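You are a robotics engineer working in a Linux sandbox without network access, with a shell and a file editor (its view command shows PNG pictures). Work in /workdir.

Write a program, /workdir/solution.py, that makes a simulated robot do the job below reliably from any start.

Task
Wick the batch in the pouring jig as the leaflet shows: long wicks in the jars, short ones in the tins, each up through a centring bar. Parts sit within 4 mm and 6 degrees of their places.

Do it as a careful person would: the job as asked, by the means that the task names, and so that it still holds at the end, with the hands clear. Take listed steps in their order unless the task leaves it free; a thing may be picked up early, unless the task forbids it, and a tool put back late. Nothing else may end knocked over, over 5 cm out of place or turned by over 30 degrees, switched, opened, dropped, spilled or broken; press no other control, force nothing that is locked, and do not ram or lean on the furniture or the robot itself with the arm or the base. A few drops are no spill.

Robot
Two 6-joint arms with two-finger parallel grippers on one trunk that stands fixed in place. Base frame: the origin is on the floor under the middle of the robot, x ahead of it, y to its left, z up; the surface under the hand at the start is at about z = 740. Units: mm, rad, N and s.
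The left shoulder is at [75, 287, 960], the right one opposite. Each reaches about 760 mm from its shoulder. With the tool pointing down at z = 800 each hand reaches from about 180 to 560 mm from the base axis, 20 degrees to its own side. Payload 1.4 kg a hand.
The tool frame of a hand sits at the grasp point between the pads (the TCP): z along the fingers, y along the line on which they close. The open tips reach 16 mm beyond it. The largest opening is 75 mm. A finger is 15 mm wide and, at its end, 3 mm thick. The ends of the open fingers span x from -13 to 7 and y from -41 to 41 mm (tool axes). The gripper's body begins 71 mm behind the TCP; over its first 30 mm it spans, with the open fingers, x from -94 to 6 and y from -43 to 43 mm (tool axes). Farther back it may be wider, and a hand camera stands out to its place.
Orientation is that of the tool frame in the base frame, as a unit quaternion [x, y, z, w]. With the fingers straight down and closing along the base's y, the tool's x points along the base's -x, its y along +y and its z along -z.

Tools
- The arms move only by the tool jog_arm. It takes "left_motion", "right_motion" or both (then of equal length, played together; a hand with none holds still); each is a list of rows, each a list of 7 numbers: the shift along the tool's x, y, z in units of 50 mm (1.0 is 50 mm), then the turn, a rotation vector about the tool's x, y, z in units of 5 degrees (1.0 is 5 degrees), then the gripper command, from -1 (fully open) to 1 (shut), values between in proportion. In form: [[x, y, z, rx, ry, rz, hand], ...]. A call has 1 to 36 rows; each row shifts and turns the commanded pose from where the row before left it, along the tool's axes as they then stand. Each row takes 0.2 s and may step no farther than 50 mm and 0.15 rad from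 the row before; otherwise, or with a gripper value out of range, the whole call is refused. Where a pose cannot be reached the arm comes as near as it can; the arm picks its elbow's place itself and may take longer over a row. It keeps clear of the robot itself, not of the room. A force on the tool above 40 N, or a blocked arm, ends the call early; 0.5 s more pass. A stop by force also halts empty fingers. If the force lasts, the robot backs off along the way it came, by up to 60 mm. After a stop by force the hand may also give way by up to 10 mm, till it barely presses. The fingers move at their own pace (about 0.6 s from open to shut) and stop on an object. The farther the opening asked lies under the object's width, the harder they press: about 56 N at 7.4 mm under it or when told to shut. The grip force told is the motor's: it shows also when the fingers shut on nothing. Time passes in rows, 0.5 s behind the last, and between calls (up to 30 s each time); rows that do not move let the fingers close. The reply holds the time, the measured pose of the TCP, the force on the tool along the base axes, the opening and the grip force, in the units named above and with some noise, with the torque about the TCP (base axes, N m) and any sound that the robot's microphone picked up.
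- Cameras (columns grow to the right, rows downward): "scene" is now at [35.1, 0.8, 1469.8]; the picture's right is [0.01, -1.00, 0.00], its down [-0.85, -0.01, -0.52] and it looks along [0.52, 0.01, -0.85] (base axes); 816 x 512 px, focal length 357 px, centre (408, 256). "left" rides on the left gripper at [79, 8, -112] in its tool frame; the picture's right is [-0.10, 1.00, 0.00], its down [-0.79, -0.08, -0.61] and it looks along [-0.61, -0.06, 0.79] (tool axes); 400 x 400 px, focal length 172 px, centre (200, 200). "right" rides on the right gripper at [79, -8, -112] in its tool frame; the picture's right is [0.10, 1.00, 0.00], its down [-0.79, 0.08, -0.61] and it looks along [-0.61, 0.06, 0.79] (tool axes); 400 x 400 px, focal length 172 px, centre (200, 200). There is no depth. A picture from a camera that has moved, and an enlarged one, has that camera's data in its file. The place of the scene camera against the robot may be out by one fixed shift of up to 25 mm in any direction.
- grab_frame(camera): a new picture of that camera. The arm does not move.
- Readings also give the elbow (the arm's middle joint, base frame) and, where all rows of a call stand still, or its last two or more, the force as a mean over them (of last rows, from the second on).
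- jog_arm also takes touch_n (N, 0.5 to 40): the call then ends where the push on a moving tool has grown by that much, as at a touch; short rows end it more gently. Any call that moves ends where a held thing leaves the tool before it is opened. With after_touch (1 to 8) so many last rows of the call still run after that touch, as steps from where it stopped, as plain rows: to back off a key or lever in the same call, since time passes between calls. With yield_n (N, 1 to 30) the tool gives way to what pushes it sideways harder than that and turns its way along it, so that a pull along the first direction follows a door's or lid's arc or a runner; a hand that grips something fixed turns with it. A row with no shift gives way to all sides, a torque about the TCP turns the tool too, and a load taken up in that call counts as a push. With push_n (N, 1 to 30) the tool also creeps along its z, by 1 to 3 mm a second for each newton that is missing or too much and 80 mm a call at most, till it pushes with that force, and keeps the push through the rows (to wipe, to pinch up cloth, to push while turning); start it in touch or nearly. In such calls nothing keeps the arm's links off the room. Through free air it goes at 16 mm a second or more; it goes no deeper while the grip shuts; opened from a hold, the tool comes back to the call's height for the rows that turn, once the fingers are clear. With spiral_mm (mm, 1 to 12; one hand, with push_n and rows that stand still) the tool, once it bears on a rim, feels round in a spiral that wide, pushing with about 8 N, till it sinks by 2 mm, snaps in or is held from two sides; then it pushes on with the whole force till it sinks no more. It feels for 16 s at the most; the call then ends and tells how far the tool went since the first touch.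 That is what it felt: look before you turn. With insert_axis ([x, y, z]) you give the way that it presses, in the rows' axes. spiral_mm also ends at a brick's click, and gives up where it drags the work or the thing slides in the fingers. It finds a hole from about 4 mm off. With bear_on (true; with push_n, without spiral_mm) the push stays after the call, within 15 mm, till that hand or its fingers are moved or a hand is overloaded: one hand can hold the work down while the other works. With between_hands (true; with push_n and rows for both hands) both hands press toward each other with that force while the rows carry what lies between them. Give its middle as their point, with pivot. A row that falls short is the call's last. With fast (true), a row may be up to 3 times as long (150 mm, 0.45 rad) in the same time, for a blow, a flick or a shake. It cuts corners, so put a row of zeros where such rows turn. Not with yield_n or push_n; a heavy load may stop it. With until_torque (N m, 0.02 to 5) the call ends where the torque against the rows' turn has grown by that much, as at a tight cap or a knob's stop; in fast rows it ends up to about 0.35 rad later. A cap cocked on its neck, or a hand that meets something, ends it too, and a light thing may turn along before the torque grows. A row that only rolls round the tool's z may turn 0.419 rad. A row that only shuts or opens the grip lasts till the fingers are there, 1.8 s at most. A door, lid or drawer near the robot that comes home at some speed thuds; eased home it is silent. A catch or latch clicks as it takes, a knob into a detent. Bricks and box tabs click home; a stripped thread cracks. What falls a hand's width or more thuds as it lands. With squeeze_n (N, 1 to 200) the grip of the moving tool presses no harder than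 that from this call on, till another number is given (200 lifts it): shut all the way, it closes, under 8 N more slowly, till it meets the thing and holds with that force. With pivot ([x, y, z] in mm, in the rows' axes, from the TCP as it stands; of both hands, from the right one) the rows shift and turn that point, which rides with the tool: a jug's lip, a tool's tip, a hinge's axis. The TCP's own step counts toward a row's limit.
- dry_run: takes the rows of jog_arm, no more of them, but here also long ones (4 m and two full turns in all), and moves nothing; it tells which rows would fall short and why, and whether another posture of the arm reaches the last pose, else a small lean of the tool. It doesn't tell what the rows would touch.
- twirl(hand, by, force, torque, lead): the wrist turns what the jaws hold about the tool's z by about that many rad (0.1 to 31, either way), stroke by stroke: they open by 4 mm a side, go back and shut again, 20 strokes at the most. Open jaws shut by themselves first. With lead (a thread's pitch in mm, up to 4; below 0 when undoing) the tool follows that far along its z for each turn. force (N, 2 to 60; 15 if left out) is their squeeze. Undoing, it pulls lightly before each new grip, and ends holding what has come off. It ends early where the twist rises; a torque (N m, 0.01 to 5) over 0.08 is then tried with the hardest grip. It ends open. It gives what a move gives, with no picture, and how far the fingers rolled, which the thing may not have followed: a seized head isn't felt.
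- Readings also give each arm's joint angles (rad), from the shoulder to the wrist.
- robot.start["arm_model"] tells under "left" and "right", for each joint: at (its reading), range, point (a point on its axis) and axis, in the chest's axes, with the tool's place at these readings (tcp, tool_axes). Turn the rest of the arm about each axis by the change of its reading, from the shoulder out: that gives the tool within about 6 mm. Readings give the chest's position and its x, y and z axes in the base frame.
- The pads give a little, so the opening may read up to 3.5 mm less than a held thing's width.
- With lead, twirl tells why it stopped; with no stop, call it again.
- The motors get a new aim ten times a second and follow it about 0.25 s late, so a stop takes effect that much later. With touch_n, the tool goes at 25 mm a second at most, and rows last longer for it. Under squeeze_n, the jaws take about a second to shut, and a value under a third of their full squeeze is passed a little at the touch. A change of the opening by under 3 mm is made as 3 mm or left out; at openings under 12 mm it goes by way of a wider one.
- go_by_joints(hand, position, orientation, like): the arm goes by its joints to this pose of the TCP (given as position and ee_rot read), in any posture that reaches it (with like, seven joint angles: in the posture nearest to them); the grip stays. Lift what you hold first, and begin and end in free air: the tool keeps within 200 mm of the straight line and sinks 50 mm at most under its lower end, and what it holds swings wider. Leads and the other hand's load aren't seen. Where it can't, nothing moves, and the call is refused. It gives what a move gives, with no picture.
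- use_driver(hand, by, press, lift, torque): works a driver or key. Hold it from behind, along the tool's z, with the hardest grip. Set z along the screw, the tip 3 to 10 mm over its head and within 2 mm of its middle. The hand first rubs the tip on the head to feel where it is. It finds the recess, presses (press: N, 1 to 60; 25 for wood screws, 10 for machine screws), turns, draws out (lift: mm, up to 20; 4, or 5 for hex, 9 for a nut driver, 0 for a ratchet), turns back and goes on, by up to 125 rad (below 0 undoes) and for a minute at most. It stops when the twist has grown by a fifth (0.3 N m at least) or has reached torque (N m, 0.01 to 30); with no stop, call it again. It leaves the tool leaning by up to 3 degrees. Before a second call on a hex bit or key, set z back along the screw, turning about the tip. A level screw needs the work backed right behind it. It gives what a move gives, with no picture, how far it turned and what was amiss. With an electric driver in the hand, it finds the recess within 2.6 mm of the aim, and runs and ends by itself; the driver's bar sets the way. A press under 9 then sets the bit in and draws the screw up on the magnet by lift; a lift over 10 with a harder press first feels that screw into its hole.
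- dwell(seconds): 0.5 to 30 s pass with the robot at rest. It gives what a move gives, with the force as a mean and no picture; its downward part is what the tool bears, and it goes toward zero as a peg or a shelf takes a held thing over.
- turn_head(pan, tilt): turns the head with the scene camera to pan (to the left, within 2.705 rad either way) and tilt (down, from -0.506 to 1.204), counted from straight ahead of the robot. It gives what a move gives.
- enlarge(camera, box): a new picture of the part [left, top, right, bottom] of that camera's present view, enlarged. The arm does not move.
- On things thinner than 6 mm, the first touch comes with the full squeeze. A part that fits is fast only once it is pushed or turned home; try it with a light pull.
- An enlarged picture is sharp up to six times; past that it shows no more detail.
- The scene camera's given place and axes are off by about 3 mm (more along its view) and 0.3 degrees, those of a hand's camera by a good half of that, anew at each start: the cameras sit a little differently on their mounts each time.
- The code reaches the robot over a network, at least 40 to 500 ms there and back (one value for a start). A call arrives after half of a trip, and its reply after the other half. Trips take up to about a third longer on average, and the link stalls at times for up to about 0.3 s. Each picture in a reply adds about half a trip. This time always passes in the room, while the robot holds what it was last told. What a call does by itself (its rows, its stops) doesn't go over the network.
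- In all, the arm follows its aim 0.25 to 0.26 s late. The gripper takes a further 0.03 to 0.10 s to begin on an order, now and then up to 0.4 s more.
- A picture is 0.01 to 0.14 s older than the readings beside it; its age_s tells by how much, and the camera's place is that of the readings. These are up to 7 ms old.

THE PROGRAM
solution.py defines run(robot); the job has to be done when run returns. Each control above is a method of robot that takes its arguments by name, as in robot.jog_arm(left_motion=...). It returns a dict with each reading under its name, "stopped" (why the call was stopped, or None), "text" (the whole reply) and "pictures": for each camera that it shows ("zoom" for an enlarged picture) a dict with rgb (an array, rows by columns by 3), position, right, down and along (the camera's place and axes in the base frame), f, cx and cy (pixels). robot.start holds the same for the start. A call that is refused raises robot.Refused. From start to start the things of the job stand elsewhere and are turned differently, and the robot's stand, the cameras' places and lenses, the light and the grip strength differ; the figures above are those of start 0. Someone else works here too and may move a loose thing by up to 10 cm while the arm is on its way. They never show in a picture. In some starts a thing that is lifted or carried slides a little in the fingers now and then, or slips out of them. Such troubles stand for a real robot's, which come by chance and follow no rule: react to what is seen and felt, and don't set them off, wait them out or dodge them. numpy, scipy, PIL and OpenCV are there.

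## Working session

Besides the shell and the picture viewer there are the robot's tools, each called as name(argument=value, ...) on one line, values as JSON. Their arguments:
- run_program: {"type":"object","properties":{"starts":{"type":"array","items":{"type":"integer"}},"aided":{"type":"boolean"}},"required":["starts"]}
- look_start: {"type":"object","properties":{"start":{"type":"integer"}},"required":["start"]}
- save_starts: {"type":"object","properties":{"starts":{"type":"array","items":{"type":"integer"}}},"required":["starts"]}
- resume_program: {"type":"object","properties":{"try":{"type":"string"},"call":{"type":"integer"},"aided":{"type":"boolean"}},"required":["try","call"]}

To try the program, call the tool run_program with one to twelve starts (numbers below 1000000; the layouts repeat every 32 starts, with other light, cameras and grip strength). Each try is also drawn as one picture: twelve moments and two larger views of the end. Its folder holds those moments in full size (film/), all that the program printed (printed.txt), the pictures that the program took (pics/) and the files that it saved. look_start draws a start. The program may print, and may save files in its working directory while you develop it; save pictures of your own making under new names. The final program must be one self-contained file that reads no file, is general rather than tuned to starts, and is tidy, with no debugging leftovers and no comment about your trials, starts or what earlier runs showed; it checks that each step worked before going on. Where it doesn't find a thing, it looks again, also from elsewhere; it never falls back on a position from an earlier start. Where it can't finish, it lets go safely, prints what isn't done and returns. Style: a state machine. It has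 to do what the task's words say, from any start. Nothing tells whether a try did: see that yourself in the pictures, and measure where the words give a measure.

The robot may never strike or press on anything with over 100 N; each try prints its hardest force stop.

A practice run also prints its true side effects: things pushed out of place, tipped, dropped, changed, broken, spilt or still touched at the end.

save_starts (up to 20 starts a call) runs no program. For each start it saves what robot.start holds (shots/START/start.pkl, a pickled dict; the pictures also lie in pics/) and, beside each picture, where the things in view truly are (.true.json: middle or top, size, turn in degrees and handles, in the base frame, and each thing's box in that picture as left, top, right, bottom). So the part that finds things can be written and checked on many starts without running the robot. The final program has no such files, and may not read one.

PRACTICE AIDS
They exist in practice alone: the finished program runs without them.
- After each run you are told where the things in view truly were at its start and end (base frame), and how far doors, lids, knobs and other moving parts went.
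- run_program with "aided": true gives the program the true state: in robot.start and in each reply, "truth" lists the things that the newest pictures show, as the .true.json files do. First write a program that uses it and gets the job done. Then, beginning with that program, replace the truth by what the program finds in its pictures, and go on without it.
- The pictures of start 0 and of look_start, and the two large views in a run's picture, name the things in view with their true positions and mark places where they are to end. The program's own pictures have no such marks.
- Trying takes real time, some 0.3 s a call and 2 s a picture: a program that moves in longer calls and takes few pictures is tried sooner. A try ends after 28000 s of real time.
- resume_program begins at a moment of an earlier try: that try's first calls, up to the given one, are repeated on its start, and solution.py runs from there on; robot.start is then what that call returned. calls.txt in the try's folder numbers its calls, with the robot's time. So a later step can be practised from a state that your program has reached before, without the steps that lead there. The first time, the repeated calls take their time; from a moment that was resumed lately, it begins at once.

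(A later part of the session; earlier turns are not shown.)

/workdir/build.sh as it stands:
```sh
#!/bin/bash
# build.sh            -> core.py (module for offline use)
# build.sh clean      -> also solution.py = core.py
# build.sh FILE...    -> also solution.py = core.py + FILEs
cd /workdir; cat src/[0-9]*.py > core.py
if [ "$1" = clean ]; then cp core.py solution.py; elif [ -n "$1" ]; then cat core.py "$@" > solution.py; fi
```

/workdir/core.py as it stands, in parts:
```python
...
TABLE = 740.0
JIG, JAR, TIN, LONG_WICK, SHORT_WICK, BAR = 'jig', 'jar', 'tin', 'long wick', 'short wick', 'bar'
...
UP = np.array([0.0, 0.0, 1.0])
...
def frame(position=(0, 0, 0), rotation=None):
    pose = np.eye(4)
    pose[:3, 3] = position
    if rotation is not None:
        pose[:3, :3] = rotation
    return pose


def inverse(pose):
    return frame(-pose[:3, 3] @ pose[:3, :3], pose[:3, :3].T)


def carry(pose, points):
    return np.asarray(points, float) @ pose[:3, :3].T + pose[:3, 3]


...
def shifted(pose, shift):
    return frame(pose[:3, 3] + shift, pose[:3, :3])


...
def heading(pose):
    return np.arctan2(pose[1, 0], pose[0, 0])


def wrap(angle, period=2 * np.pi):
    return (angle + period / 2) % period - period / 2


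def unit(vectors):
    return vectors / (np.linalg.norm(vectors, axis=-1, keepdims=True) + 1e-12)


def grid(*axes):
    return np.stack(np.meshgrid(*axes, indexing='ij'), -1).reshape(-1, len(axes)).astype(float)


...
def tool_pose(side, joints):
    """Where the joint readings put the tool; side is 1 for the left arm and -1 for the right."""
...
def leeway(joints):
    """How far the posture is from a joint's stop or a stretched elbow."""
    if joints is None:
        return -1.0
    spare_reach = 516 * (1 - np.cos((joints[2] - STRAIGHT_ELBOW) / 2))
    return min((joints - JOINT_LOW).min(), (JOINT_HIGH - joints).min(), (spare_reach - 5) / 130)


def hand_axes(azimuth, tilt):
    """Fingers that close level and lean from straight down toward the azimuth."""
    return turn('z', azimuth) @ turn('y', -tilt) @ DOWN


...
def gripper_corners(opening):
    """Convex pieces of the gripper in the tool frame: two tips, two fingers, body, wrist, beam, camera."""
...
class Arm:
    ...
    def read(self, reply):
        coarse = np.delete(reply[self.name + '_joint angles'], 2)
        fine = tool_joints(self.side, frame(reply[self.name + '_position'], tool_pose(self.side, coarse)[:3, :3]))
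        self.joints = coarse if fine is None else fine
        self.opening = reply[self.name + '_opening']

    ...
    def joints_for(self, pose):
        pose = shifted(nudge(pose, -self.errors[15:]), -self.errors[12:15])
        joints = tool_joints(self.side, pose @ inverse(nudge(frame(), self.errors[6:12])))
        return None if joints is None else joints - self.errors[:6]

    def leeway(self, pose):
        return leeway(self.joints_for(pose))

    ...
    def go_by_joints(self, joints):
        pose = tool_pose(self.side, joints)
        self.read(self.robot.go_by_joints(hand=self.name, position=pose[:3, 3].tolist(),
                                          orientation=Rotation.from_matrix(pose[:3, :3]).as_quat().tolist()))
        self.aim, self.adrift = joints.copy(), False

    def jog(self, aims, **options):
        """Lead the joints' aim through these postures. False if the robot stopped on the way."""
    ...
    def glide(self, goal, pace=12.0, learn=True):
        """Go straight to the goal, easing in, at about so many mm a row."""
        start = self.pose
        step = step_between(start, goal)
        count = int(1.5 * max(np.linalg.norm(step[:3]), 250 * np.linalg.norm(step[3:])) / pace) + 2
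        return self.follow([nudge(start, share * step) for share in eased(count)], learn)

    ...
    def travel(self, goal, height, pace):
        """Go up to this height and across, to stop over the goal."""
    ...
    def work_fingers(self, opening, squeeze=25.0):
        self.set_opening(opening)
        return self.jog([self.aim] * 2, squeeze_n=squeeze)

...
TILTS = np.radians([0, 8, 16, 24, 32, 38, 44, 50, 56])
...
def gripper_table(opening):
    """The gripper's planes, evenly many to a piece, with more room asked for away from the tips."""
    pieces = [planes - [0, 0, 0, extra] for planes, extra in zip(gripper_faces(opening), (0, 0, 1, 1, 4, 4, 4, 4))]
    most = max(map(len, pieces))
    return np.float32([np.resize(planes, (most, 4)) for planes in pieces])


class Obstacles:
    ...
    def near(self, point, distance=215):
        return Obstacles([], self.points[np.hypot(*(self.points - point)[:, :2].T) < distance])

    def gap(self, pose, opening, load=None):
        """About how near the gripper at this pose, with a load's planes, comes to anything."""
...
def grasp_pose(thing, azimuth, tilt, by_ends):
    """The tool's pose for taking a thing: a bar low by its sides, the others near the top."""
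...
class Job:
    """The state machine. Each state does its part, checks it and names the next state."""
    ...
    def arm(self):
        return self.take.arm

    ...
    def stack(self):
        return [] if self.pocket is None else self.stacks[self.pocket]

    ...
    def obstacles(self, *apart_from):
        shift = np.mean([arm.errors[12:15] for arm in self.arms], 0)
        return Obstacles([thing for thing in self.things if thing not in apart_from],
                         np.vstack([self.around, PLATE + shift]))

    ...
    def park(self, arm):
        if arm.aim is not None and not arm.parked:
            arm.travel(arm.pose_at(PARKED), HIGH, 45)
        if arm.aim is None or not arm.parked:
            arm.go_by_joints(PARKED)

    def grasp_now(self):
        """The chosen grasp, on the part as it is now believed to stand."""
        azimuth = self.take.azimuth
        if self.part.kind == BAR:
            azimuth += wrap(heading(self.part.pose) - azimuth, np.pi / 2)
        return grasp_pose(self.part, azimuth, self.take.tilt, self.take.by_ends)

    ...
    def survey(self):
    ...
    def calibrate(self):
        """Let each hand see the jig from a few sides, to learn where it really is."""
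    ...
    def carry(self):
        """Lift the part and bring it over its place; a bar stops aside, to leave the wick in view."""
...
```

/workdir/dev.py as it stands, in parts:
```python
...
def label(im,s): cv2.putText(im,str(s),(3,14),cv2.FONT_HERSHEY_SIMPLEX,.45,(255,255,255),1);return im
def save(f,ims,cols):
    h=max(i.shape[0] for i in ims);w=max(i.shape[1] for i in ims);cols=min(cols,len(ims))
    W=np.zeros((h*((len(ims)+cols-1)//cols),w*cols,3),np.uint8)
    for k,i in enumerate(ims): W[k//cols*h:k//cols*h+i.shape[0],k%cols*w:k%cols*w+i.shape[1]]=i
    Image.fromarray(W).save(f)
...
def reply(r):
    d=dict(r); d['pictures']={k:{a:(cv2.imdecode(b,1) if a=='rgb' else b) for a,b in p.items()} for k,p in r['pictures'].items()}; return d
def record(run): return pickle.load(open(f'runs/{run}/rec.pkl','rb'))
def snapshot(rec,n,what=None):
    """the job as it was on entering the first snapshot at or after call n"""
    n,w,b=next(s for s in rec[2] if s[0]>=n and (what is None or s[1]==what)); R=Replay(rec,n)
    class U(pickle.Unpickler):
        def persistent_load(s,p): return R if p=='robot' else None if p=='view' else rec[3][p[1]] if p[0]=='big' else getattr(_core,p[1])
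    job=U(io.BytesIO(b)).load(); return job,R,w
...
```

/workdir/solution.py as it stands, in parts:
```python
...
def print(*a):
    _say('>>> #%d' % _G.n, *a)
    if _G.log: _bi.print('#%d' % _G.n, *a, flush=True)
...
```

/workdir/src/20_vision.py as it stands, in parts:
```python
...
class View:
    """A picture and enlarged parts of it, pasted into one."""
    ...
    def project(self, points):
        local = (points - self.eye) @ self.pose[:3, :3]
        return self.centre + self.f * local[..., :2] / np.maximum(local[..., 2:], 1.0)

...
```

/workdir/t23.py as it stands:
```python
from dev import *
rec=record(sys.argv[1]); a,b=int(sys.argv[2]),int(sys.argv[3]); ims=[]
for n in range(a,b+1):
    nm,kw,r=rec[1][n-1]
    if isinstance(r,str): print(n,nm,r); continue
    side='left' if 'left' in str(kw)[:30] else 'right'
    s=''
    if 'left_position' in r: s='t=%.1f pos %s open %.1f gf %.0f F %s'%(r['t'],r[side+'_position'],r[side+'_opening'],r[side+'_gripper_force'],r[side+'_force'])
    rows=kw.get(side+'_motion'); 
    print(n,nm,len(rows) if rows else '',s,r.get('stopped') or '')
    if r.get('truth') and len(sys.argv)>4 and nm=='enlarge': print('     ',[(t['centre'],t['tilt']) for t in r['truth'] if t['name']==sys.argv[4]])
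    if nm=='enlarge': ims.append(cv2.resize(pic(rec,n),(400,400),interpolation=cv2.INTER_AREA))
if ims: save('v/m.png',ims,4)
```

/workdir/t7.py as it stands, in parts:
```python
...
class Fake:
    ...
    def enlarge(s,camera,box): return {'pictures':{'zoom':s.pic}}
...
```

```bash
cd /workdir; cat > t24.py <<'EOF'
# movement of the hand while the fingers close / open
from dev import *
C=[];O=[]
for run in sys.argv[1:]:
    rec=record(run); last={}
    for n,(nm,kw,r) in enumerate(rec[1],1):
        if isinstance(r,str): continue
        if nm=='jog_arm':
            side='left' if 'left_motion' in kw else 'right'; p=np.array(r[side+'_position'])
            if 'squeeze_n' in kw and side in last:
                (C if kw[side+'_motion'][0][6]>.99 else O).append(np.r_[p-last[side],prev])
            last[side]=p; prev=len(kw[side+'_motion'])
    del rec
for name,D in (('close',C),('open',O)):
    D=np.array(D); print(name,len(D),'mean',D.mean(0),'sd',D.std(0)); print(np.sort(D[:,2]).round(1)); print(np.sort(np.hypot(D[:,0],D[:,1])).round(1))
EOF
python t24.py 015_start{2,12,13,14,47} 014_start0 014_start5
```

```text
close 90 mean [-0.22 -0.01 -0.8   4.99] sd [1.11 0.59 1.63 2.35]
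[-4.5 -4.1 -3.9 -3.9 -3.8 -3.4 -3.2 -3.1 -3.  -3.  -3.  -2.8 -2.8 -2.8 -2.8 -2.7 -2.3 -2.2 -2.2 -2.  -2.  -2.  -1.8 -1.8 -1.7 -1.6 -1.6 -1.4 -1.3 -1.3 -1.3 -1.3 -1.3 -1.3 -1.3 -1.3 -1.2 -1.2 -1.
 -1.  -1.  -1.  -1.  -0.9 -0.9 -0.9 -0.7 -0.6 -0.5 -0.3 -0.3 -0.2 -0.2 -0.1 -0.1  0.   0.   0.   0.   0.   0.   0.1  0.1  0.1  0.1  0.1  0.1  0.2  0.2  0.2  0.2  0.2  0.3  0.5  0.5  0.6  0.7  0.9
  0.9  0.9  1.   1.1  1.5  1.6  1.6  1.9  2.2  2.3  3.   3.5]
[0.1 0.1 0.1 0.1 0.2 0.2 0.2 0.3 0.3 0.3 0.3 0.3 0.3 0.3 0.4 0.4 0.4 0.4 0.4 0.5 0.5 0.5 0.5 0.5 0.5 0.5 0.6 0.6 0.6 0.6 0.6 0.6 0.6 0.7 0.7 0.7 0.7 0.8 0.8 0.8 0.8 0.8 0.9 0.9 0.9 0.9 0.9 1.  1.
 1.  1.  1.  1.1 1.1 1.1 1.1 1.2 1.2 1.3 1.3 1.3 1.4 1.4 1.4 1.6 1.6 1.6 1.7 1.7 1.7 1.7 1.7 1.7 1.7 1.7 1.7 1.8 1.8 1.8 1.9 2.  2.1 2.1 2.1 2.1 2.2 2.5 2.5 2.8 3.6]
open 90 mean [-0.26  0.03 -1.42  7.58] sd [0.9  0.67 1.67 1.67]
[-6.8 -6.8 -6.8 -5.1 -4.9 -4.9 -4.7 -4.1 -4.1 -3.5 -3.5 -3.2 -2.7 -2.5 -2.5 -2.4 -2.4 -2.3 -2.3 -2.3 -2.2 -2.2 -2.2 -2.1 -1.8 -1.8 -1.7 -1.7 -1.7 -1.7 -1.7 -1.6 -1.6 -1.5 -1.5 -1.4 -1.4 -1.4 -1.3
 -1.3 -1.3 -1.3 -1.2 -1.2 -1.2 -1.2 -1.2 -1.2 -1.1 -1.  -1.  -0.9 -0.9 -0.9 -0.9 -0.8 -0.8 -0.6 -0.6 -0.5 -0.5 -0.4 -0.3 -0.3 -0.3 -0.2 -0.2 -0.2 -0.1 -0.1 -0.1 -0.1 -0.1  0.   0.   0.   0.1  0.2
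  0.2  0.3  0.3  0.4  0.4  0.4  0.5  0.5  0.5  0.6  0.9  0.9]
[0.  0.  0.1 0.1 0.1 0.1 0.1 0.1 0.1 0.1 0.1 0.2 0.2 0.2 0.2 0.3 0.3 0.3 0.3 0.3 0.3 0.3 0.4 0.4 0.4 0.4 0.4 0.4 0.4 0.4 0.4 0.4 0.4 0.4 0.5 0.5 0.5 0.5 0.5 0.5 0.5 0.5 0.5 0.5 0.5 0.6 0.6 0.6 0.6
 0.6 0.6 0.6 0.6 0.6 0.6 0.7 0.7 0.7 0.7 0.8 0.8 0.8 0.8 0.8 0.8 0.9 0.9 0.9 0.9 1.  1.  1.  1.1 1.1 1.1 1.2 1.3 1.3 1.3 1.4 1.7 1.7 1.8 1.8 1.9 2.3 2.5 3.1 3.7 5.8]
```

```bash
cd /workdir; cat > t25.py <<'EOF'
# creep of the hand between calls
from dev import *
for run in sys.argv[1:]:
    rec=record(run); L=rec[1]
    mount={s:inverse(tool_pose(k,np.delete(rec[0][s+'_joint angles'],2)))@View([rec[0]['pictures'][s]]).pose for s,k in (('left',1),('right',-1))}
    for n,(nm,kw,r) in enumerate(L):
        if nm=='jog_arm' and 'squeeze_n' in kw:
            side='left' if 'left_motion' in kw else 'right'
            if kw[side+'_motion'][0][6]<.99: continue
            out=[]
            for m in range(n-4,n+1):
                a,k,q=L[m]
                if a=='jog_arm': p=np.array(q[side+'_position']); tag='j%d'%len(k[side+'_motion'])
                else:
                    pc=next(iter(q['pictures'].values())); R_=np.stack([pc[x] for x in ('right','down','along')],1); p=(frame(pc['position'],R_)@inverse(mount[side]))[:3,3]; tag=a[0]
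                out.append('%s %s'%(tag,(p-r[side+'_position']).round(1)))
            q0=next(np.delete(L[m][2][side+'_joint angles'],2) for m in range(n-1,0,-1) if L[m][0]=='jog_arm')
            print(n+1,' | '.join(out[1:-1]),' dq',((np.delete(r[side+'_joint angles'],2)-q0)*1000).round(),'open',r[side+'_opening'])
EOF
python t25.py 015_start47 015_start13
```

```text
45 g [-5.7 -1.2 -5.8] | e [-5.7 -1.2 -5.8] | j3 [-3.6 -0.5 -3.5]  dq [ -2.   0. -11.   0.  -2.   0.] open 52.8
79 j3 [ 0.6 -0.3 -2.7] | j3 [ 1.4  1.6 -2.7] | j3 [ 0.7 -0.4 -0.6]  dq [-2. -5.  5.  0. -2.  0.] open 52.5
105 j8 [0.6 0.2 2. ] | g [0.5 0.1 1.9] | e [0.5 0.  1.9]  dq [ 0.  4.  3. -3.  0.  0.] open 53.1
141 g [1.  3.4 1.8] | e [1.  3.4 1.8] | j3 [0.2 0.2 0.2]  dq [0. 0. 2. 0. 0. 0.] open 53.5
175 g [ 0.5 -2.1  6.2] | e [ 0.5 -2.1  6.2] | j3 [-0.4  0.1  1.6]  dq [ 0.  3.  0. -3.  0.  3.] open 52.1
210 e [3.1 1.8 0.6] | j3 [ 1.4 -0.5  2.7] | j3 [0.5 0.8 0.7]  dq [ 2.  5. -2.  2. -4.  3.] open 1.3
254 j3 [ 2.7 -1.2  5.8] | j3 [2.7 1.3 4.3] | j3 [ 1.1 -0.6  3. ]  dq [ 2.  4.  2.  2.  2. -2.] open 1.7
309 j8 [1.  0.5 1.7] | g [1.  1.1 1.7] | e [1.  1.1 1.7]  dq [ 0.  4.  0.  0.  3. -1.] open 1.3
345 j8 [0.1 0.  0.9] | g [0.4 0.  0.5] | e [0.4 0.  0.5]  dq [ 0.  0.  1. -3.  2. -2.] open 1.7
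387 e [ 1.3 -0.2  2. ] | j3 [ 0.4 -1.9  2.3] | j3 [-0.2 -0.1 -0.2]  dq [0. 0. 0. 0. 4. 2.] open 1.7
421 g [-1.8 -0.8 -0.4] | e [-1.8 -0.8 -0.4] | j3 [-1.  0.  0.]  dq [ 0. -1.  3. -7.  0.  0.] open 19.5
463 g [-2.8 -0.1  0.9] | e [-2.8 -0.1  0.9] | j3 [-1.6  0.   0.2]  dq [-2.  2. -4.  0.  0. -5.] open 19.5
497 j6 [1.8 0.5 1.3] | g [2.1 0.2 1.2] | e [2.1 0.2 1.2]  dq [ 1.  3. -1.  3.  1.  0.] open 19.5
542 j3 [-3.5  1.3 -5.7] | j3 [-4.5  2.7 -4.7] | j3 [-1.9  1.7 -2.2]  dq [ 0. -4. -4.  0.  0.  4.] open 19.5
605 j3 [2.4 0.5 1.1] | j3 [ 1.6 -0.1  0.6] | j3 [ 0.  -0.1  0. ]  dq [0. 0. 0. 0. 0. 0.] open 69.3
652 g [-1.5  3.7 -0.8] | e [-1.4  3.7 -0.6] | j3 [-0.2  0.6 -0.2]  dq [ 0.  0.  0. -4. -2.  0.] open 19.5
78 j8 [1.  0.8 1.3] | g [0.9 1.  1.3] | e [0.9 1.  1.3]  dq [ 0.  3.  2. -2.  7.  0.] open 52.2
114 g [ 3.   2.7 -1. ] | e [ 3.   2.6 -1. ] | j3 [ 1.1 -0.8  0. ]  dq [ 0. -3.  5.  0.  0. -2.] open 52.5
141 j8 [ 1.9 -0.9  4.5] | g [ 2.1 -0.6  3.8] | e [ 2.1 -0.6  3.8]  dq [ 0. 10. -4.  5.  0.  0.] open 52.8
175 e [1.2 0.  1.5] | j3 [-2.2 -0.8 -5.6] | j3 [-0.9 -0.3 -0.5]  dq [ 0.  0. -2. -2.  4. -4.] open 53.4
213 j9 [1.2 0.  3. ] | g [1.5 0.2 2.6] | e [1.5 0.2 2.5]  dq [-2.  1.  7. -7. -3.  0.] open 53.4
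245 g [ 2.2  0.4 -0.5] | e [ 2.1  0.5 -0.5] | j3 [-0.6  0.5 -1. ]  dq [ 0. -5.  1. -3. -4. -3.] open 1.6
278 g [3.3 0.8 3. ] | e [3.3 0.8 3. ] | j3 [ 2.6 -0.9  2.8]  dq [ 0. -2. 16. -5.  0.  0.] open 1.9
328 j8 [-0.1  0.9  2. ] | g [-0.4  1.1  1.9] | e [-0.4  1.1  1.9]  dq [ 0.  4.  4. -7.  6. -5.] open 1.6
361 e [-0.8  1.2 -4.2] | j3 [-1.8  2.9 -4.6] | j3 [-0.8  1.5 -1.5]  dq [-1. -2. -2. -5.  0.  0.] open 1.6
408 j8 [1.2 0.5 1.2] | g [1.4 0.5 1. ] | e [1.4 0.5 1. ]  dq [ 0.  0.  6. -6.  2.  0.] open 1.6
```

```bash
cd /workdir; sed -n '136,150p;187,277p' runs/015_start14/log.txt | grep -v "TEXT\| part True\|settle True" | cut -c1-215
```

```text
#357 t=479 CHOOSE long wick at [ 307.3 -213.7] -> 0 left tilt 32 az -60/-15 open 30 gap 31/9
  #376 load True s=1.0 loc [-0.2  0.4 -1.  -0.1  0.1  0.1] | hold [47.5  0.1 74.2] axis [-31.   -0.1 -48.2] open 1.4 fits 1.00/1.00 true-est [-0.3  2.5 -0.7] tilt 0/0.2
  #379 load True s=1.0 loc [-0.1 -0.8  1.6 -0.4 -0.3 -0.4] | hold [47.5 -0.1 74.1] axis [-31.    0.  -48.2] open 1.4 fits 1.00/1.00 true-est [-3.4  0.4  4. ] tilt 1/1.0
  #382 load True s=0.92 loc [ 0.4  0.7  0.5 -0.1 -0.2  0.1] | hold [47.5  0.  74.2] axis [-31.   -0.1 -48.2] open 1.4 fits 0.96/0.95 true-est [-2.8  0.7  4.1] tilt 0/0.0
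  #385 glide [-3.   1.5 -0.4  0.4  0.3 -0.1] F [0.4 0.3 1.7]
  #387 load True s=None loc [ 0.8 -0.9  0.7 -0.1 -0.2 -0.2] | hold [46.7 -0.1 74.6] axis [-30.6   0.  -48.5] open 1.4 fits 0.89/0.89 true-est [-3.6  0.9  3.9] tilt 1/0.3
  #394 glide [-1.3  2.2  1.8  0.2  0.3  0.3] F [-1.  -0.2  3.2]
  #398 check True s=0.9 loc [-0.7 -0.8 -0.1 -0.1 -0.  -0.2] | off [ 0.3  0.8  0.  -1.1 -3.2  0.3] top [-5.3  2.7 -0.2] fits 0.91/0.91 tip None true-est [16.5 -5.7  0.4] tilt 24/3.4
#488 t=647 CHOOSE bar at [243.  -68.6] -> 4 right tilt 0 az -31/-0 open 40 gap 7/39
  #503 load True s=1.0 loc [-0.5  0.1 -0.4 -0.   0.   0.1] | hold [-0.2  0.2 18.5] axis [  0.1  -0.2 -57.3] open 19.6 fits 1.00/1.00 true-est [0.  1.  1.1] tilt 0/0.3 yaw -0.2
  #506 load True s=0.9 loc [-0.4  1.   0.2  0.2 -0.2  0.1] | hold [ 0.   0.1 18.5] axis [ -0.   -0.2 -57.3] open 19.6 fits 0.90/0.98 true-est [-1.6 -0.1  2.6] tilt 0/0.2 yaw -0.1
  #509 load True s=1.0 loc [-0.3 -0.2  0.5 -0.   0.1  0. ] | hold [ 2.   0.1 15.3] axis [ -2.9  -0.3 -57.2] open 19.6 fits 0.80/1.00 true-est [ 0.1  0.  -0.5] tilt 0/2.8 yaw -0.2
  #512 glide [-0.4  2.   0.6  0.4 -0.1 -0.1] F [ 0.3 -0.5  1.3]
  #513 glide [ 0.   1.2  0.3  0.  -0.  -0. ] F [ 0.1 -0.1  0.9]
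  tip (True, array([ 2.9, -1.2, -0.1])) true-est [-0.2 -0.   0.3] tilt 2/2.1
  #514 glide [ 0.9  0.6  0.7  0.  -0.   0. ] F [ 0.4 -1.4  0.5]
  #516 load True s=0.95 loc [ 1.1 -2.   0.9  0.2 -0.2 -0.2] | hold [ 1.9  0.1 15.3] axis [ -3.   -0.3 -57.2] open 19.6 fits 0.95/0.88 true-est [ 1.  -0.3 -0.7] tilt 2/0.4 yaw 0.2
  #523 glide [-0.7  0.7  8.   0.1  0.2 -0.1] F [1.1 0.7 6.5]
>>> #523 Trying again: the bar did not come down into its place
  #526 load True s=0.92 loc [ 0.1  0.4 -0.4 -0.   0.1 -0. ] | hold [ 2.2  0.1 15.3] axis [ -3.8  -0.3 -57.2] open 19.6 fits 0.92/0.94 true-est [ 0.5 -0.3 -0.1] tilt 1/1.6 yaw -0.1
  #529 load True s=0.94 loc [-0.3 -0.2  0.   0.  -0.  -0. ] | hold [ 2.1  0.1 15.4] axis [ -3.7  -0.3 -57.2] open 19.6 fits 0.94/0.96 true-est [ 0.2 -0.4  0. ] tilt 1/0.1 yaw -0.8
  #532 load True s=1.0 loc [-0.8  1.1  0.3 -0.   0.1  0.2] | hold [ 2.2  0.1 15.3] axis [ -3.8  -0.3 -57.2] open 19.6 fits 1.00/1.00 true-est [-0.1 -0.5 -0.6] tilt 1/0.3 yaw -0.5
  #538 glide [ 0.7 -0.4  0.3 -0.1  0.1 -0. ] F [-0.3  0.5  0.9]
  #539 glide [ 0.8 -0.3  0.4 -0.   0.  -0.1] F [0.4 0.1 1.6]
  tip (True, array([-2.4,  0.5,  0.1])) true-est [-0.9 -0.2  0.3] tilt 0/0.7
  #540 glide [ 1.   0.4  0.6  0.  -0.1 -0. ] F [0.3 0.1 1. ]
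  #542 load True s=0.95 loc [ 0.1 -0.4  1.   0.3 -0.2  0. ] | hold [ 2.1  0.2 15.3] axis [ -3.8  -0.3 -57.2] open 19.6 fits 0.95/0.98 true-est [ 1.   0.2 -0.3] tilt 1/0.4 yaw 0.1
  #545 glide [-0.  -0.9  3.1 -0.1  0.1 -0.2] F [0.4 0.6 2.8]
  #549 check True s=0.97 loc [-0.1  0.1 -0.4 -0.1  0.1 -0.1] | off [-0.2 -1.   0.5  0.3  0.1 -0.5] top [-0.2 -1.1  0.5] fits 0.98/0.99 tip 1.0 true-est [0.2 0.1 0. ] tilt 0/0.3 yaw 0.5
#549 t=724 CHOOSE bar at [230.2 134. ] -> 0 left tilt 0 az 72/-0 open 40 gap 6/38
  #574 load True s=1.0 loc [-0.1  0.1 -0.1  0.  -0.1  0. ] | hold [ 0.2 -0.  18.8] axis [ -0.4  -0.  -57.3] open 19.6 fits 1.00/1.00 true-est [ 0.4 -0.1  0.2] tilt 0/0.6 yaw -0.3
  #577 load True s=0.94 loc [-0.3 -1.1  0.1 -0.5 -0.5 -0.1] | hold [ 0.3 -0.  18.8] axis [ -0.4   0.  -57.3] open 19.6 fits 0.94/0.98 true-est [-0.  -0.5  1.4] tilt 1/0.3 yaw -0.2
  #580 load True s=0.94 loc [-0.1 -0.4  0.  -0.1  0.2 -0. ] | hold [ 0.4 -0.  18.7] axis [ -0.4   0.  -57.3] open 19.6 fits 0.94/1.00 true-est [ 0.4 -0.7  0.9] tilt 1/0.1 yaw -0.3
  #583 glide [ 0.3 -0.8 -0.7 -0.1 -0.1 -0.1] F [ 0.2 -0.3  0.8]
  #584 glide [-0.  -1.2 -0.2 -0.2  0.  -0.1] F [ 0.2 -0.2  1.3]
  tip (False, array([ -0.3, -11.2,  -0.6])) true-est [16.5 -5.7  0.4] tilt 24/3.4
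  #585 glide [-0.7  0.7  0.2  0.2 -0.2  0.2] F [-3.8  1.2 -0.2]
  #587 load True s=0.97 loc [ 0.3  0.9  0.6 -0.2 -0.1  0.1] | hold [ 0.4 -0.  18.7] axis [ -0.3   0.  -57.3] open 19.6 fits 0.97/1.00 true-est [ 0.6 -0.2  1. ] tilt 1/0.3 yaw -0.2
  #596 glide [-1.1 -1.   1.8 -0.1  0.1  0. ] F [0.  0.3 2.7]
  #600 check False s=0.91 loc [-0.   0.6 -0.4 -0.1 -0.2  0. ] | off [-1.6  0.2  0.1 -0.1 -0.   1.1] top [-1.6  0.2  0.1] fits 0.92/0.93 tip 0.25 true-est [ 0.6 -0.2  0.4] tilt 0/0.1 yaw -0.1
  #603 check False s=1.0 loc [-0.4 -1.3  0.3 -0.  -0.  -0. ] | off [-1.1 -0.5 -0.3  0.1 -0.2  0.2] top [-1.1 -0.5 -0.3] fits 1.00/0.98 tip 0.1875 true-est [0.1 0.5 0.8] tilt 0/0.2 yaw 0.8
  #606 check False s=0.98 loc [ 0.6  0.1 -0.5 -0.4 -0.   0.3] | off [-0.9 -0.2 -0.1  0.  -0.   1.2] top [-0.9 -0.2 -0.1] fits 0.98/0.98 tip 0.375 true-est [-0.1  0.2  0.6] tilt 0/0.0 yaw -0.2
  #609 check True s=0.96 loc [ 0.  -1.1  1.1 -0.5 -0.2 -0.3] | off [-2.9 -0.9  3.  -0.9  2.1  1.1] top [-2.4 -0.6  3. ] fits 0.76/0.96 tip 0.5 true-est [ 1.6  0.7 -2.5] tilt 0/2.3 yaw -0.1
>>> #609 Trying again: the bar sits badly
#609 t=803 CHOOSE bar at [384.5 219.7] -> 0 left tilt 0 az 1/-0 open 29 gap 6/38
  #626 load True s=1.0 loc [-0.2 -1.2 -0.5  0.  -0.1 -0.2] | hold [ 0.3  0.3 17.4] axis [  0.5  -0.8 -57.3] open 19.6 fits 1.00/1.00 true-est [ 1.2 -0.5 -1.8] tilt 0/3.2 yaw 0.5
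  #629 load True s=1.0 loc [-0.5  0.9 -0.1  0.1  0.1  0.2] | hold [ 0.1  0.4 17.4] axis [  0.3  -0.8 -57.3] open 19.6 fits 1.00/0.96 true-est [ 1.2 -0.3 -1. ] tilt 3/0.1 yaw 0.7
  #632 load True s=0.96 loc [-0.3 -1.4  0.2 -0.2  0.  -0.2] | hold [ 0.1  0.4 17.4] axis [  0.2  -0.8 -57.3] open 19.6 fits 0.96/0.88 true-est [ 1.2 -1.  -1.2] tilt 4/0.0 yaw 0.3
  #636 glide [-1.9 -0.9 -0.7 -0.1  0.2 -0.1] F [0.  0.6 0.7]
  #637 glide [-1.  -0.4  0.1 -0.1  0.   0. ] F [ 0.7 -0.6  0.4]
  tip (False, array([ -0.1, -11.4,  -1.3])) true-est [ 9.4 -6.9 -1.7] tilt 33/2.2
  #638 glide [-0.9  0.2  0.1 -0.2 -0.   0.1] F [ 1.1 -1.1  0.9]
  #640 load True s=1.0 loc [ 0.3  0.1  0.6 -0.  -0.2 -0.1] | hold [ 0.3  0.3 17.4] axis [  0.4  -0.8 -57.3] open 19.6 fits 1.00/1.00 true-est [ 1.5 -0.7 -1.7] tilt 4/0.5 yaw -0.1
  #644 glide [-2.  -0.3  5.6 -0.2  0.3 -0.2] F [-0.7  0.7  5. ]
  #648 check False s=0.9 loc [ 0.1  0.1 -0.4 -0.1 -0.3  0. ] | off [-1.   0.5  0.3 -0.2 -0.1  0.3] top [-1.   0.6  0.3] fits 0.90/1.00 tip 0.3125 true-est [ 1.  -0.5  0.2] tilt 0/0.2 yaw -0.3
  #651 check False s=1.0 loc [-0.5 -1.   0.4 -0.1 -0.1  0. ] | off [-0.3  0.1  0.1 -0.   0.  -0.5] top [-0.3  0.1  0.1] fits 1.00/1.00 tip 0.25 true-est [ 0.3 -0.1  0.4] tilt 0/0.0 yaw 0.5
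  #654 check False s=0.98 loc [ 0.4  0.2 -0.3 -0.3 -0.2  0.3] | off [ 0.   0.5 -0.2 -0.1  0.1  0.3] top [ 0.   0.5 -0.2] fits 0.98/0.98 tip 0.4375 true-est [-0.  -0.5  0.7] tilt 0/0.2 yaw -0.3
  #657 check False s=0.87 loc [ 0.  -1.   1.  -0.5 -0.2 -0.3] | off [-0.7  0.6  0.5 -0.2 -0.1 -0.7] top [-0.8  0.7  0.5] fits 0.88/0.96 tip 0.25 true-est [ 0.8 -0.6  0. ] tilt 0/0.2 yaw 0.7
>>> #657 Setback: the bar does not show at its place
#664 SURVEY {'bar': 1} [2, 3, 2, 3, 3]
#664 t=863 CHOOSE bar at [273.8  -3.5] -> 0 left tilt 8 az -163/-0 open 40 gap 3/38
  #671 part False s=0.0 loc FAILED |  true-est [-9.5 80.5 -0. ] tilt 0/0.0 yaw -12.7
>>> #671 Setback: the bar or a thing near it is not where it was
#679 SURVEY {'bar': 1} [2, 3, 2, 3, 3]
#679 t=894 CHOOSE bar at [267.1  68.2] -> 0 left tilt 0 az 12/-0 open 40 gap 2/38
>>> #696 STOPPED stopped in row 3 (left hand): the force on the tool passed its limit at 42 N (the readings are from after the stop); the commanded pose is now the measured one
  #696 settle False n=4 from [0.6 0.4 9.4] to [-0.3  1.2 16.7  4.6  2.8  0.5]
>>> #696 Setback: the bar is not between the fingers
```

```bash
cd /workdir; cat > pics.py <<'EOF'
# pics.py RUN n... : the pictures of these calls
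from dev import *
rec=record(sys.argv[1]); a=sys.argv[2:]; size=400
if a[0].startswith('s'): size=int(a[0][1:]); a=a[1:]
ims=[]
for n in map(int,a):
    im=next(iter(reply(rec[1][n-1][2])['pictures'].values()))['rgb']; s=size/im.shape[0]
    ims.append(label(cv2.resize(im,None,fx=s,fy=s,interpolation=cv2.INTER_AREA if s<1 else cv2.INTER_CUBIC),n))
save('v/m.png',ims,1600//size)
EOF
python t23.py 015_start14 680 697 | cut -c1-150; python pics.py 015_start14 398 574 585 590 600 603 648 685
```

```text
680 jog_arm 26 t=902.6 pos [263.8, 70.1, 897.7] open 39.5 gf 0 F [0.0, 0.5, 1.2] 
681 grab_frame   
682 enlarge   
683 jog_arm 9 t=905.5 pos [263.5, 70.8, 794.0] open 39.5 gf 0 F [-0.1, 0.0, 1.1] 
684 grab_frame   
685 enlarge   
686 jog_arm 4 t=907.4 pos [262.1, 71.7, 781.9] open 39.5 gf 0 F [-0.1, -0.3, 1.2] 
687 jog_arm 3 t=908.6 pos [262.5, 73.5, 780.9] open 39.5 gf 0 F [0.1, 0.3, 0.8] 
688 jog_arm 3 t=909.8 pos [264.6, 74.1, 781.7] open 39.5 gf 0 F [-1.2, -0.1, -1.5] 
689 jog_arm 3 t=911.0 pos [264.1, 73.4, 781.8] open 39.5 gf 0 F [0.4, 0.3, -2.0] 
690 jog_arm 6 t=912.8 pos [264.2, 72.5, 769.2] open 39.5 gf 0 F [-3.6, 2.4, 10.0] 
691 grab_frame   
692 enlarge   
693 jog_arm 3 t=914.4 pos [265.1, 71.9, 769.0] open 39.2 gf 0 F [-9.0, 6.9, 16.4] 
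694 jog_arm 3 t=915.6 pos [264.8, 72.7, 770.0] open 38.8 gf 0 F [-11.6, 7.3, 24.4] 
695 jog_arm 3 t=916.8 pos [262.5, 73.2, 769.3] open 38.5 gf 0 F [-13.2, 9.4, 30.2] 
696 jog_arm 3 t=917.8 pos [263.1, 72.9, 776.1] open 39.5 gf 0 F [-0.3, -0.2, 4.8] stopped in row 3 (left hand): the force on the tool passed its limit
697 jog_arm 6 t=919.6 pos [264.2, 73.8, 887.5] open 39.5 gf 0 F [0.0, -0.1, -1.9] Traceback (most recent call last):
  File "/workdir/pics.py", line 7, in <module>
    im=next(iter(reply(rec[1][n-1][2])['pictures'].values()))['rgb']; s=size/im.shape[0]
       ~~~~^^^^^^^^^^^^^^^^^^^^^^^^^^^^^^^^^^^^^^^^^^^^^^^^^^
StopIteration
```

```bash
cd /workdir; python pics.py 015_start14 398 577 600 603 682 685 692 678
```

```text
(no output)
```

View /workdir/v/m.png

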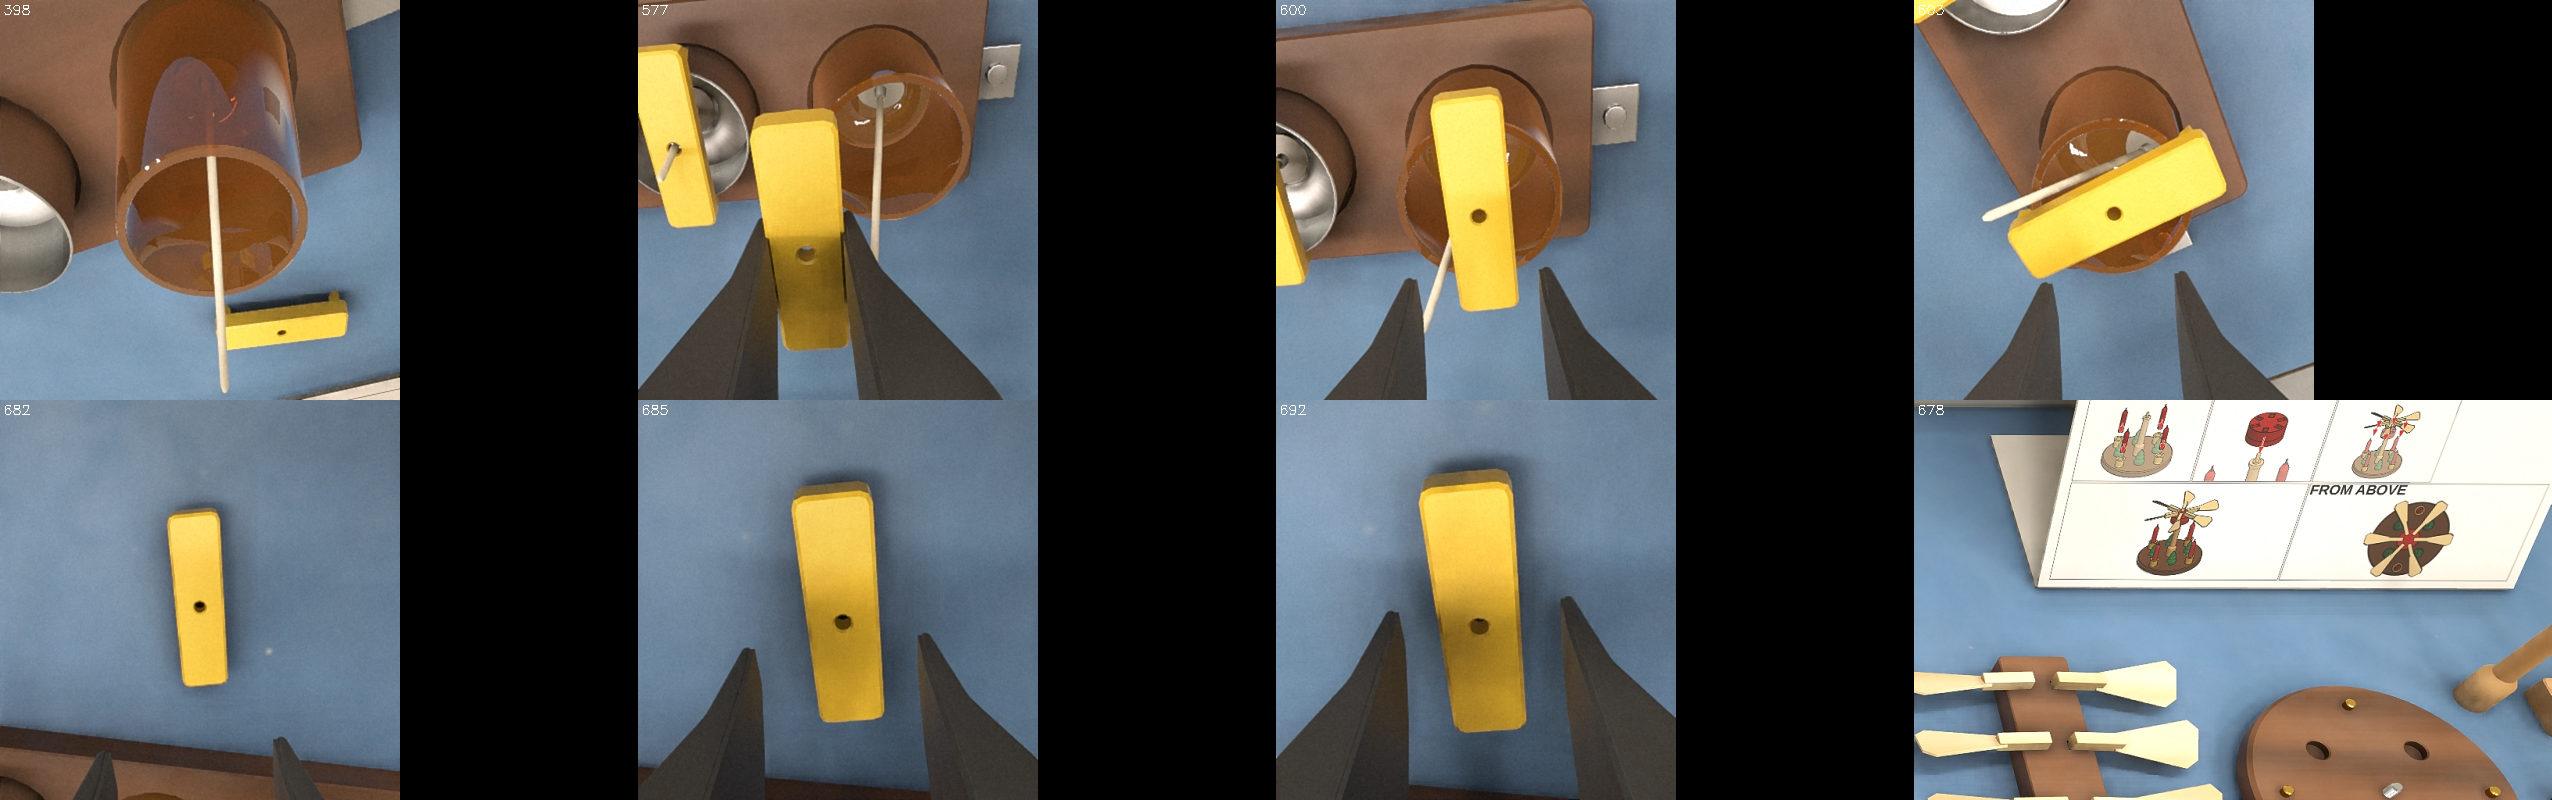

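```bash
cd /workdir; cat > t26.py <<'EOF'
from dev import *
rec=record('015_start14')
for n in (689,690,693,694,695,711,712,733,734,735):
    r=rec[1][n-1][2]
    if 'left_force' not in r: continue
    F=np.array(r['left_force']);T=np.array(r['left_ft_torque'])*1000
    p=np.cross(F,T)/(F@F); u=unit(F)
    print(n,r['left_position'],F,T,'line',p,[ (p+u*(z-p[2])/u[2]).round() for z in (20,55,100)],r['left_opening'],r['left_joint angles'])
job,R,_=snapshot(rec,679,'approach'); ob=job.obstacles(job.part).near(job.part.position); pose=job.grasp_now(); print(pose)
loc=carry(inverse(pose),ob.points); tb=gripper_table(40); d=(tb[...,:3]@loc.T+tb[...,3:]).max(1)
for k in range(len(tb)): print(k,d[k].min().round(1),ob.points[d[k].argmin()],loc[d[k].argmin()])
print(job.jig.position,[a.errors[12:15] for a in job.arms],job.arm.errors*np.r_[[57]*6,1,1,1,57,57,57,1,1,1,1,1,1,57,57,57])
EOF
python t26.py; ls runs/015_start14/film | head -20
```

```text
689 [264.1, 73.4, 781.8] [ 0.4  0.3 -2. ] [-10.  20.  30.] line [11.53  1.88  2.59] [array([ 8., -1., 20.]), array([ 1., -6., 55.]), array([ -8., -13., 100.])] 39.5 [0.726, 0.478, 0.0, 2.082, 0.567, 1.576, 0.92]
690 [264.2, 72.5, 769.2] [-3.6  2.4 10. ] [-200. -960.  120.] line [ 83.29 -13.21  33.15] [array([ 88., -16.,  20.]), array([75., -8., 55.]), array([ 59.,   3., 100.])] 39.5 [0.728, 0.508, 0.0, 2.101, 0.51, 1.576, 0.922]
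693 [265.1, 71.9, 769.0] [-9.   6.9 16.4] [ -520. -1860.   290.] line [ 81.76 -14.89  51.13] [array([ 99., -28.,  20.]), array([ 80., -13.,  55.]), array([ 55.,   6., 100.])] 39.2 [0.731, 0.52, 0.0, 2.08, 0.531, 1.583, 0.923]
694 [264.8, 72.7, 770.0] [-11.6   7.3  24.4] [ -740. -2860.   480.] line [ 93.57 -15.94  49.26] [array([107., -25.,  20.]), array([ 91., -14.,  55.]), array([ 69.,  -1., 100.])] 38.8 [0.733, 0.534, 0.0, 2.051, 0.572, 1.592, 0.93]
695 [262.5, 73.2, 769.3] [-13.2   9.4  30.2] [-1000. -3490.   610.] line [ 94.61 -18.86  47.22] [array([107., -27.,  20.]), array([ 91., -16.,  55.]), array([ 72.,  -2., 100.])] 38.5 [0.738, 0.56, 0.0, 2.018, 0.618, 1.595, 0.934]
712 [264.1, 73.4, 780.4] [ 0.5 -0.3  2.2] [-10.  50. -50.] line [-18.34   0.58   4.25] [array([-15.,  -2.,  20.]), array([-7., -6., 55.]), array([  3., -12., 100.])] 39.5 [0.726, 0.482, 0.0, 2.084, 0.562, 1.576, 0.913]
733 [264.7, 70.6, 769.9] [-8.4  6.4 16.6] [ -460. -1840.   340.] line [ 84.53 -12.35  47.54] [array([ 98., -23.,  20.]), array([81., -9., 55.]), array([ 58.,   8., 100.])] 38.8 [0.731, 0.524, 0.0, 2.072, 0.541, 1.576, 0.927]
734 [263.8, 70.9, 771.0] [-12.7   8.   25.2] [ -690. -2970.   460.] line [ 91.27 -13.42  50.26] [array([107., -23.,  20.]), array([ 89., -12.,  55.]), array([ 66.,   2., 100.])] 38.8 [0.731, 0.536, 0.0, 2.046, 0.579, 1.576, 0.934]
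735 [261.7, 71.7, 770.6] [-14.9   9.9  32. ] [-1020. -3890.   650.] line [ 97.41 -17.08  50.64] [array([112., -27.,  20.]), array([ 95., -16.,  55.]), array([ 74.,  -2., 100.])] 38.5 [0.733, 0.565, 0.0, 2.007, 0.634, 1.576, 0.937]
[[ -0.98  -0.21  -0.   267.1 ]
 [ -0.21   0.98   0.    68.18]
 [  0.     0.    -1.   758.5 ]
 [  0.     0.     0.     1.  ]]
0 27.5 [359.78  54.17 798.25] [-87.68 -33.14 -39.75]
1 30.6 [350.63 130.31 801.88] [-94.71  43.22 -43.38]
2 1.8 [359.73  54.27 820.91] [-87.65 -33.04 -62.41]
3 20.7 [350.63 130.31 801.88] [-94.71  43.22 -43.38]
4 4.5 [378.73  35.09 821.04] [-102.2   -55.78  -62.54]
5 16.6 [383.95  60.51 857.7 ] [-112.64  -32.02  -99.2 ]
6 20.8 [168.76   4.63 846.98] [109.49 -41.5  -88.48]
7 8.2 [168.76  76.63 846.98] [ 94.38  28.9  -88.48]
[386.69  60.51 740.  ] [array([ 7.63, -5.82, -3.38]), array([ 3.88, -8.92, -2.66])] [ 0.28 -0.03  0.37  0.55 -0.36  0.71  0.61 -0.34 -2.35  0.2   0.07 -0.74  7.63 -5.82 -3.38  0.08  0.7  -0.44  0.3  -0.26  0.1 ]
00_0s.png
01_44s.png
02_88s.png
03_134s.png
04_198s.png
05_280s.png
06_401s.png
07_559s.png
08_775s.png
09_909s.png
10_1066s.png
11_1187s.png
```

```bash
cd /workdir; cat > probe.py <<'EOF'

import pickle
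def run(robot):
    job = Job(robot); job.survey(); job.calibrate()
    arm = job.arms[0]; out = []
    eye = job.head_view.eye
    def shot(tag):
        v = job.head_view
        px = v.project(carry(arm.pose, grid([-110, 110], [-70, 70], [-190, 30])))
        lo, hi = np.maximum(px.min(0), 0), np.minimum(px.max(0), (816, 512))
        p = robot.enlarge(camera='scene', box=np.r_[lo, hi].tolist())['pictures']['zoom']
        out.append((tag, p, arm.pose, job.head_fix, arm.opening))
    point = np.array([400., 120., 1050.])
    sight = unit(point - eye)
    arm.travel(frame([380, 300, 1000], hand_axes(0, 0)), 1000, 45)
    for tag, k, sign in (('side', 1, 1), ('side2', 1, -1), ('back', 0, 1), ('front', 0, -1)):
        best = None
        for a in np.radians(np.arange(0, 360, 5)):
            z = Rotation.from_rotvec(a * sight).apply(unit(np.cross(sight, UP)))
            other = sign * sight
            axes = np.c_[np.cross(other, z), other, z] if k == 1 else np.c_[other, np.cross(z, other), z]
            pose = frame(point + axes @ [30, 0, 50], axes)
            l = arm.leeway(pose)
            if best is None or l > best[0]: best = l, pose
        print(tag, best[0])
        if best[0] < 0.02: continue
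        arm.go_by_joints(arm.joints_for(best[1]))
        for opening in (75, 30):
            arm.work_fingers(opening); shot(tag)
    arm.work_fingers(55)
    arm.go_by_joints(arm.joints_for(frame([400, 400, 930], hand_axes(0, 0))))
    for tilt in (0, -20, -30, -38, -46, -54, 0, 40, 48, 56):
        axes = hand_axes(0, np.radians(tilt)); x = 330 if tilt < 0 else 430
        top = frame([x, 400, 860], axes)
        print(tilt, 'leeway', arm.leeway(top), arm.leeway(frame([x, 400, 760], axes)))
        if min(arm.leeway(top), arm.leeway(frame([x, 400, 770], axes))) < 0.02: continue
        arm.travel(top, 860, 45)
        low = carry(top, np.vstack(gripper_corners(55)))[:, 2].min() - TABLE
        arm.glide(shifted(top, -(low - 22) * UP), 15)
        for k in range(14):
            goal = shifted(top, -(low - 22 + 3 * (k + 1)) * UP)
            arm.jog([arm.joints_for(goal)] * 3)
            r = robot.dwell(seconds=0.5); arm.read(r)
            F = np.array(r['left_force']); T = np.array(r['left_ft_torque']) * 1000
            if F[2] > 9:
                p = np.cross(F, T) / (F @ F); p = p + F / F[2] * (TABLE - arm.pose[2, 3] - p[2])
                print('tilt', tilt, 'true tilt %.1f' % np.degrees(np.arcsin(arm.pose[0, 2])), 'tcp height %.1f' % (arm.pose[2, 3] - TABLE), 'model clearance %.1f' % (carry(arm.pose, np.vstack(gripper_corners(55)))[:, 2].min() - TABLE), 'F', F, 'contact', (p @ arm.pose[:3, :3]).round())
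                break
        arm.glide(top, 25)
    pickle.dump(out, open('shots.pkl', 'wb'))
    job.park(arm)
EOF
./build.sh probe.py
cat > t27.py <<'EOF'
from dev import *
rec=record('015_start2'); job,R,_=snapshot(rec,577,'choose')
p=[t for t in job.loose if t.kind==BAR][0]; print(p.position,np.degrees(heading(p.pose)),job.jig.position)
ob=job.obstacles(p).near(p.position)
for arm in job.arms:
  for k in range(4):
    az=heading(p.pose)+k*np.pi/2
    if k%2==0: continue
    for tilt in TILTS:
        pose=grasp_pose(p,az,tilt,True)
        loc=carry(inverse(pose),ob.points); tb=gripper_table(75); d=(tb[...,:3]@loc.T+tb[...,3:]).max(1); j=d.min(1).argmin()
        if arm.leeway(pose)>0: print(arm.name,'%.0f %.0f'%(np.degrees(wrap(az)),np.degrees(tilt)),'lee %.2f gap %.1f'%(arm.leeway(pose),ob.gap(pose,75)),j,ob.points[d[j].argmin()])
EOF
python t27.py
```

```text
[317.43 -47.85 740.  ] 89.53510298858873 [372.67  13.11 740.  ]
left -0 0 lee 0.51 gap -15.7 4 [374.58   7.52 850.81]
left -0 8 lee 0.68 gap -16.0 4 [374.56   7.21 857.47]
left -0 16 lee 0.85 gap -11.7 3 [341.61   1.77 831.11]
left -0 24 lee 1.01 gap -9.5 3 [337.93   1.85 831.14]
left -0 32 lee 1.08 gap -3.8 3 [337.93   1.85 831.14]
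left -0 38 lee 0.99 gap -3.6 7 [150.31 -66.87 808.57]
left -0 44 lee 0.89 gap -8.7 7 [150.31 -58.87 788.57]
left -0 50 lee 0.79 gap -1.9 7 [150.31 -26.87 788.57]
left -0 56 lee 0.69 gap -6.4 1 [327.65  -4.5  750.25]
right -0 0 lee 0.88 gap -15.7 4 [374.58   7.52 850.81]
right -0 8 lee 1.03 gap -16.0 4 [374.56   7.21 857.47]
right -0 16 lee 1.08 gap -11.7 3 [341.61   1.77 831.11]
right -0 24 lee 0.96 gap -9.5 3 [337.93   1.85 831.14]
right -0 32 lee 0.86 gap -3.8 3 [337.93   1.85 831.14]
right -0 38 lee 0.79 gap -3.6 7 [150.31 -66.87 808.57]
right -0 44 lee 0.72 gap -8.7 7 [150.31 -58.87 788.57]
right -0 50 lee 0.67 gap -1.9 7 [150.31 -26.87 788.57]
right -0 56 lee 0.62 gap -6.4 1 [327.65  -4.5  750.25]
```

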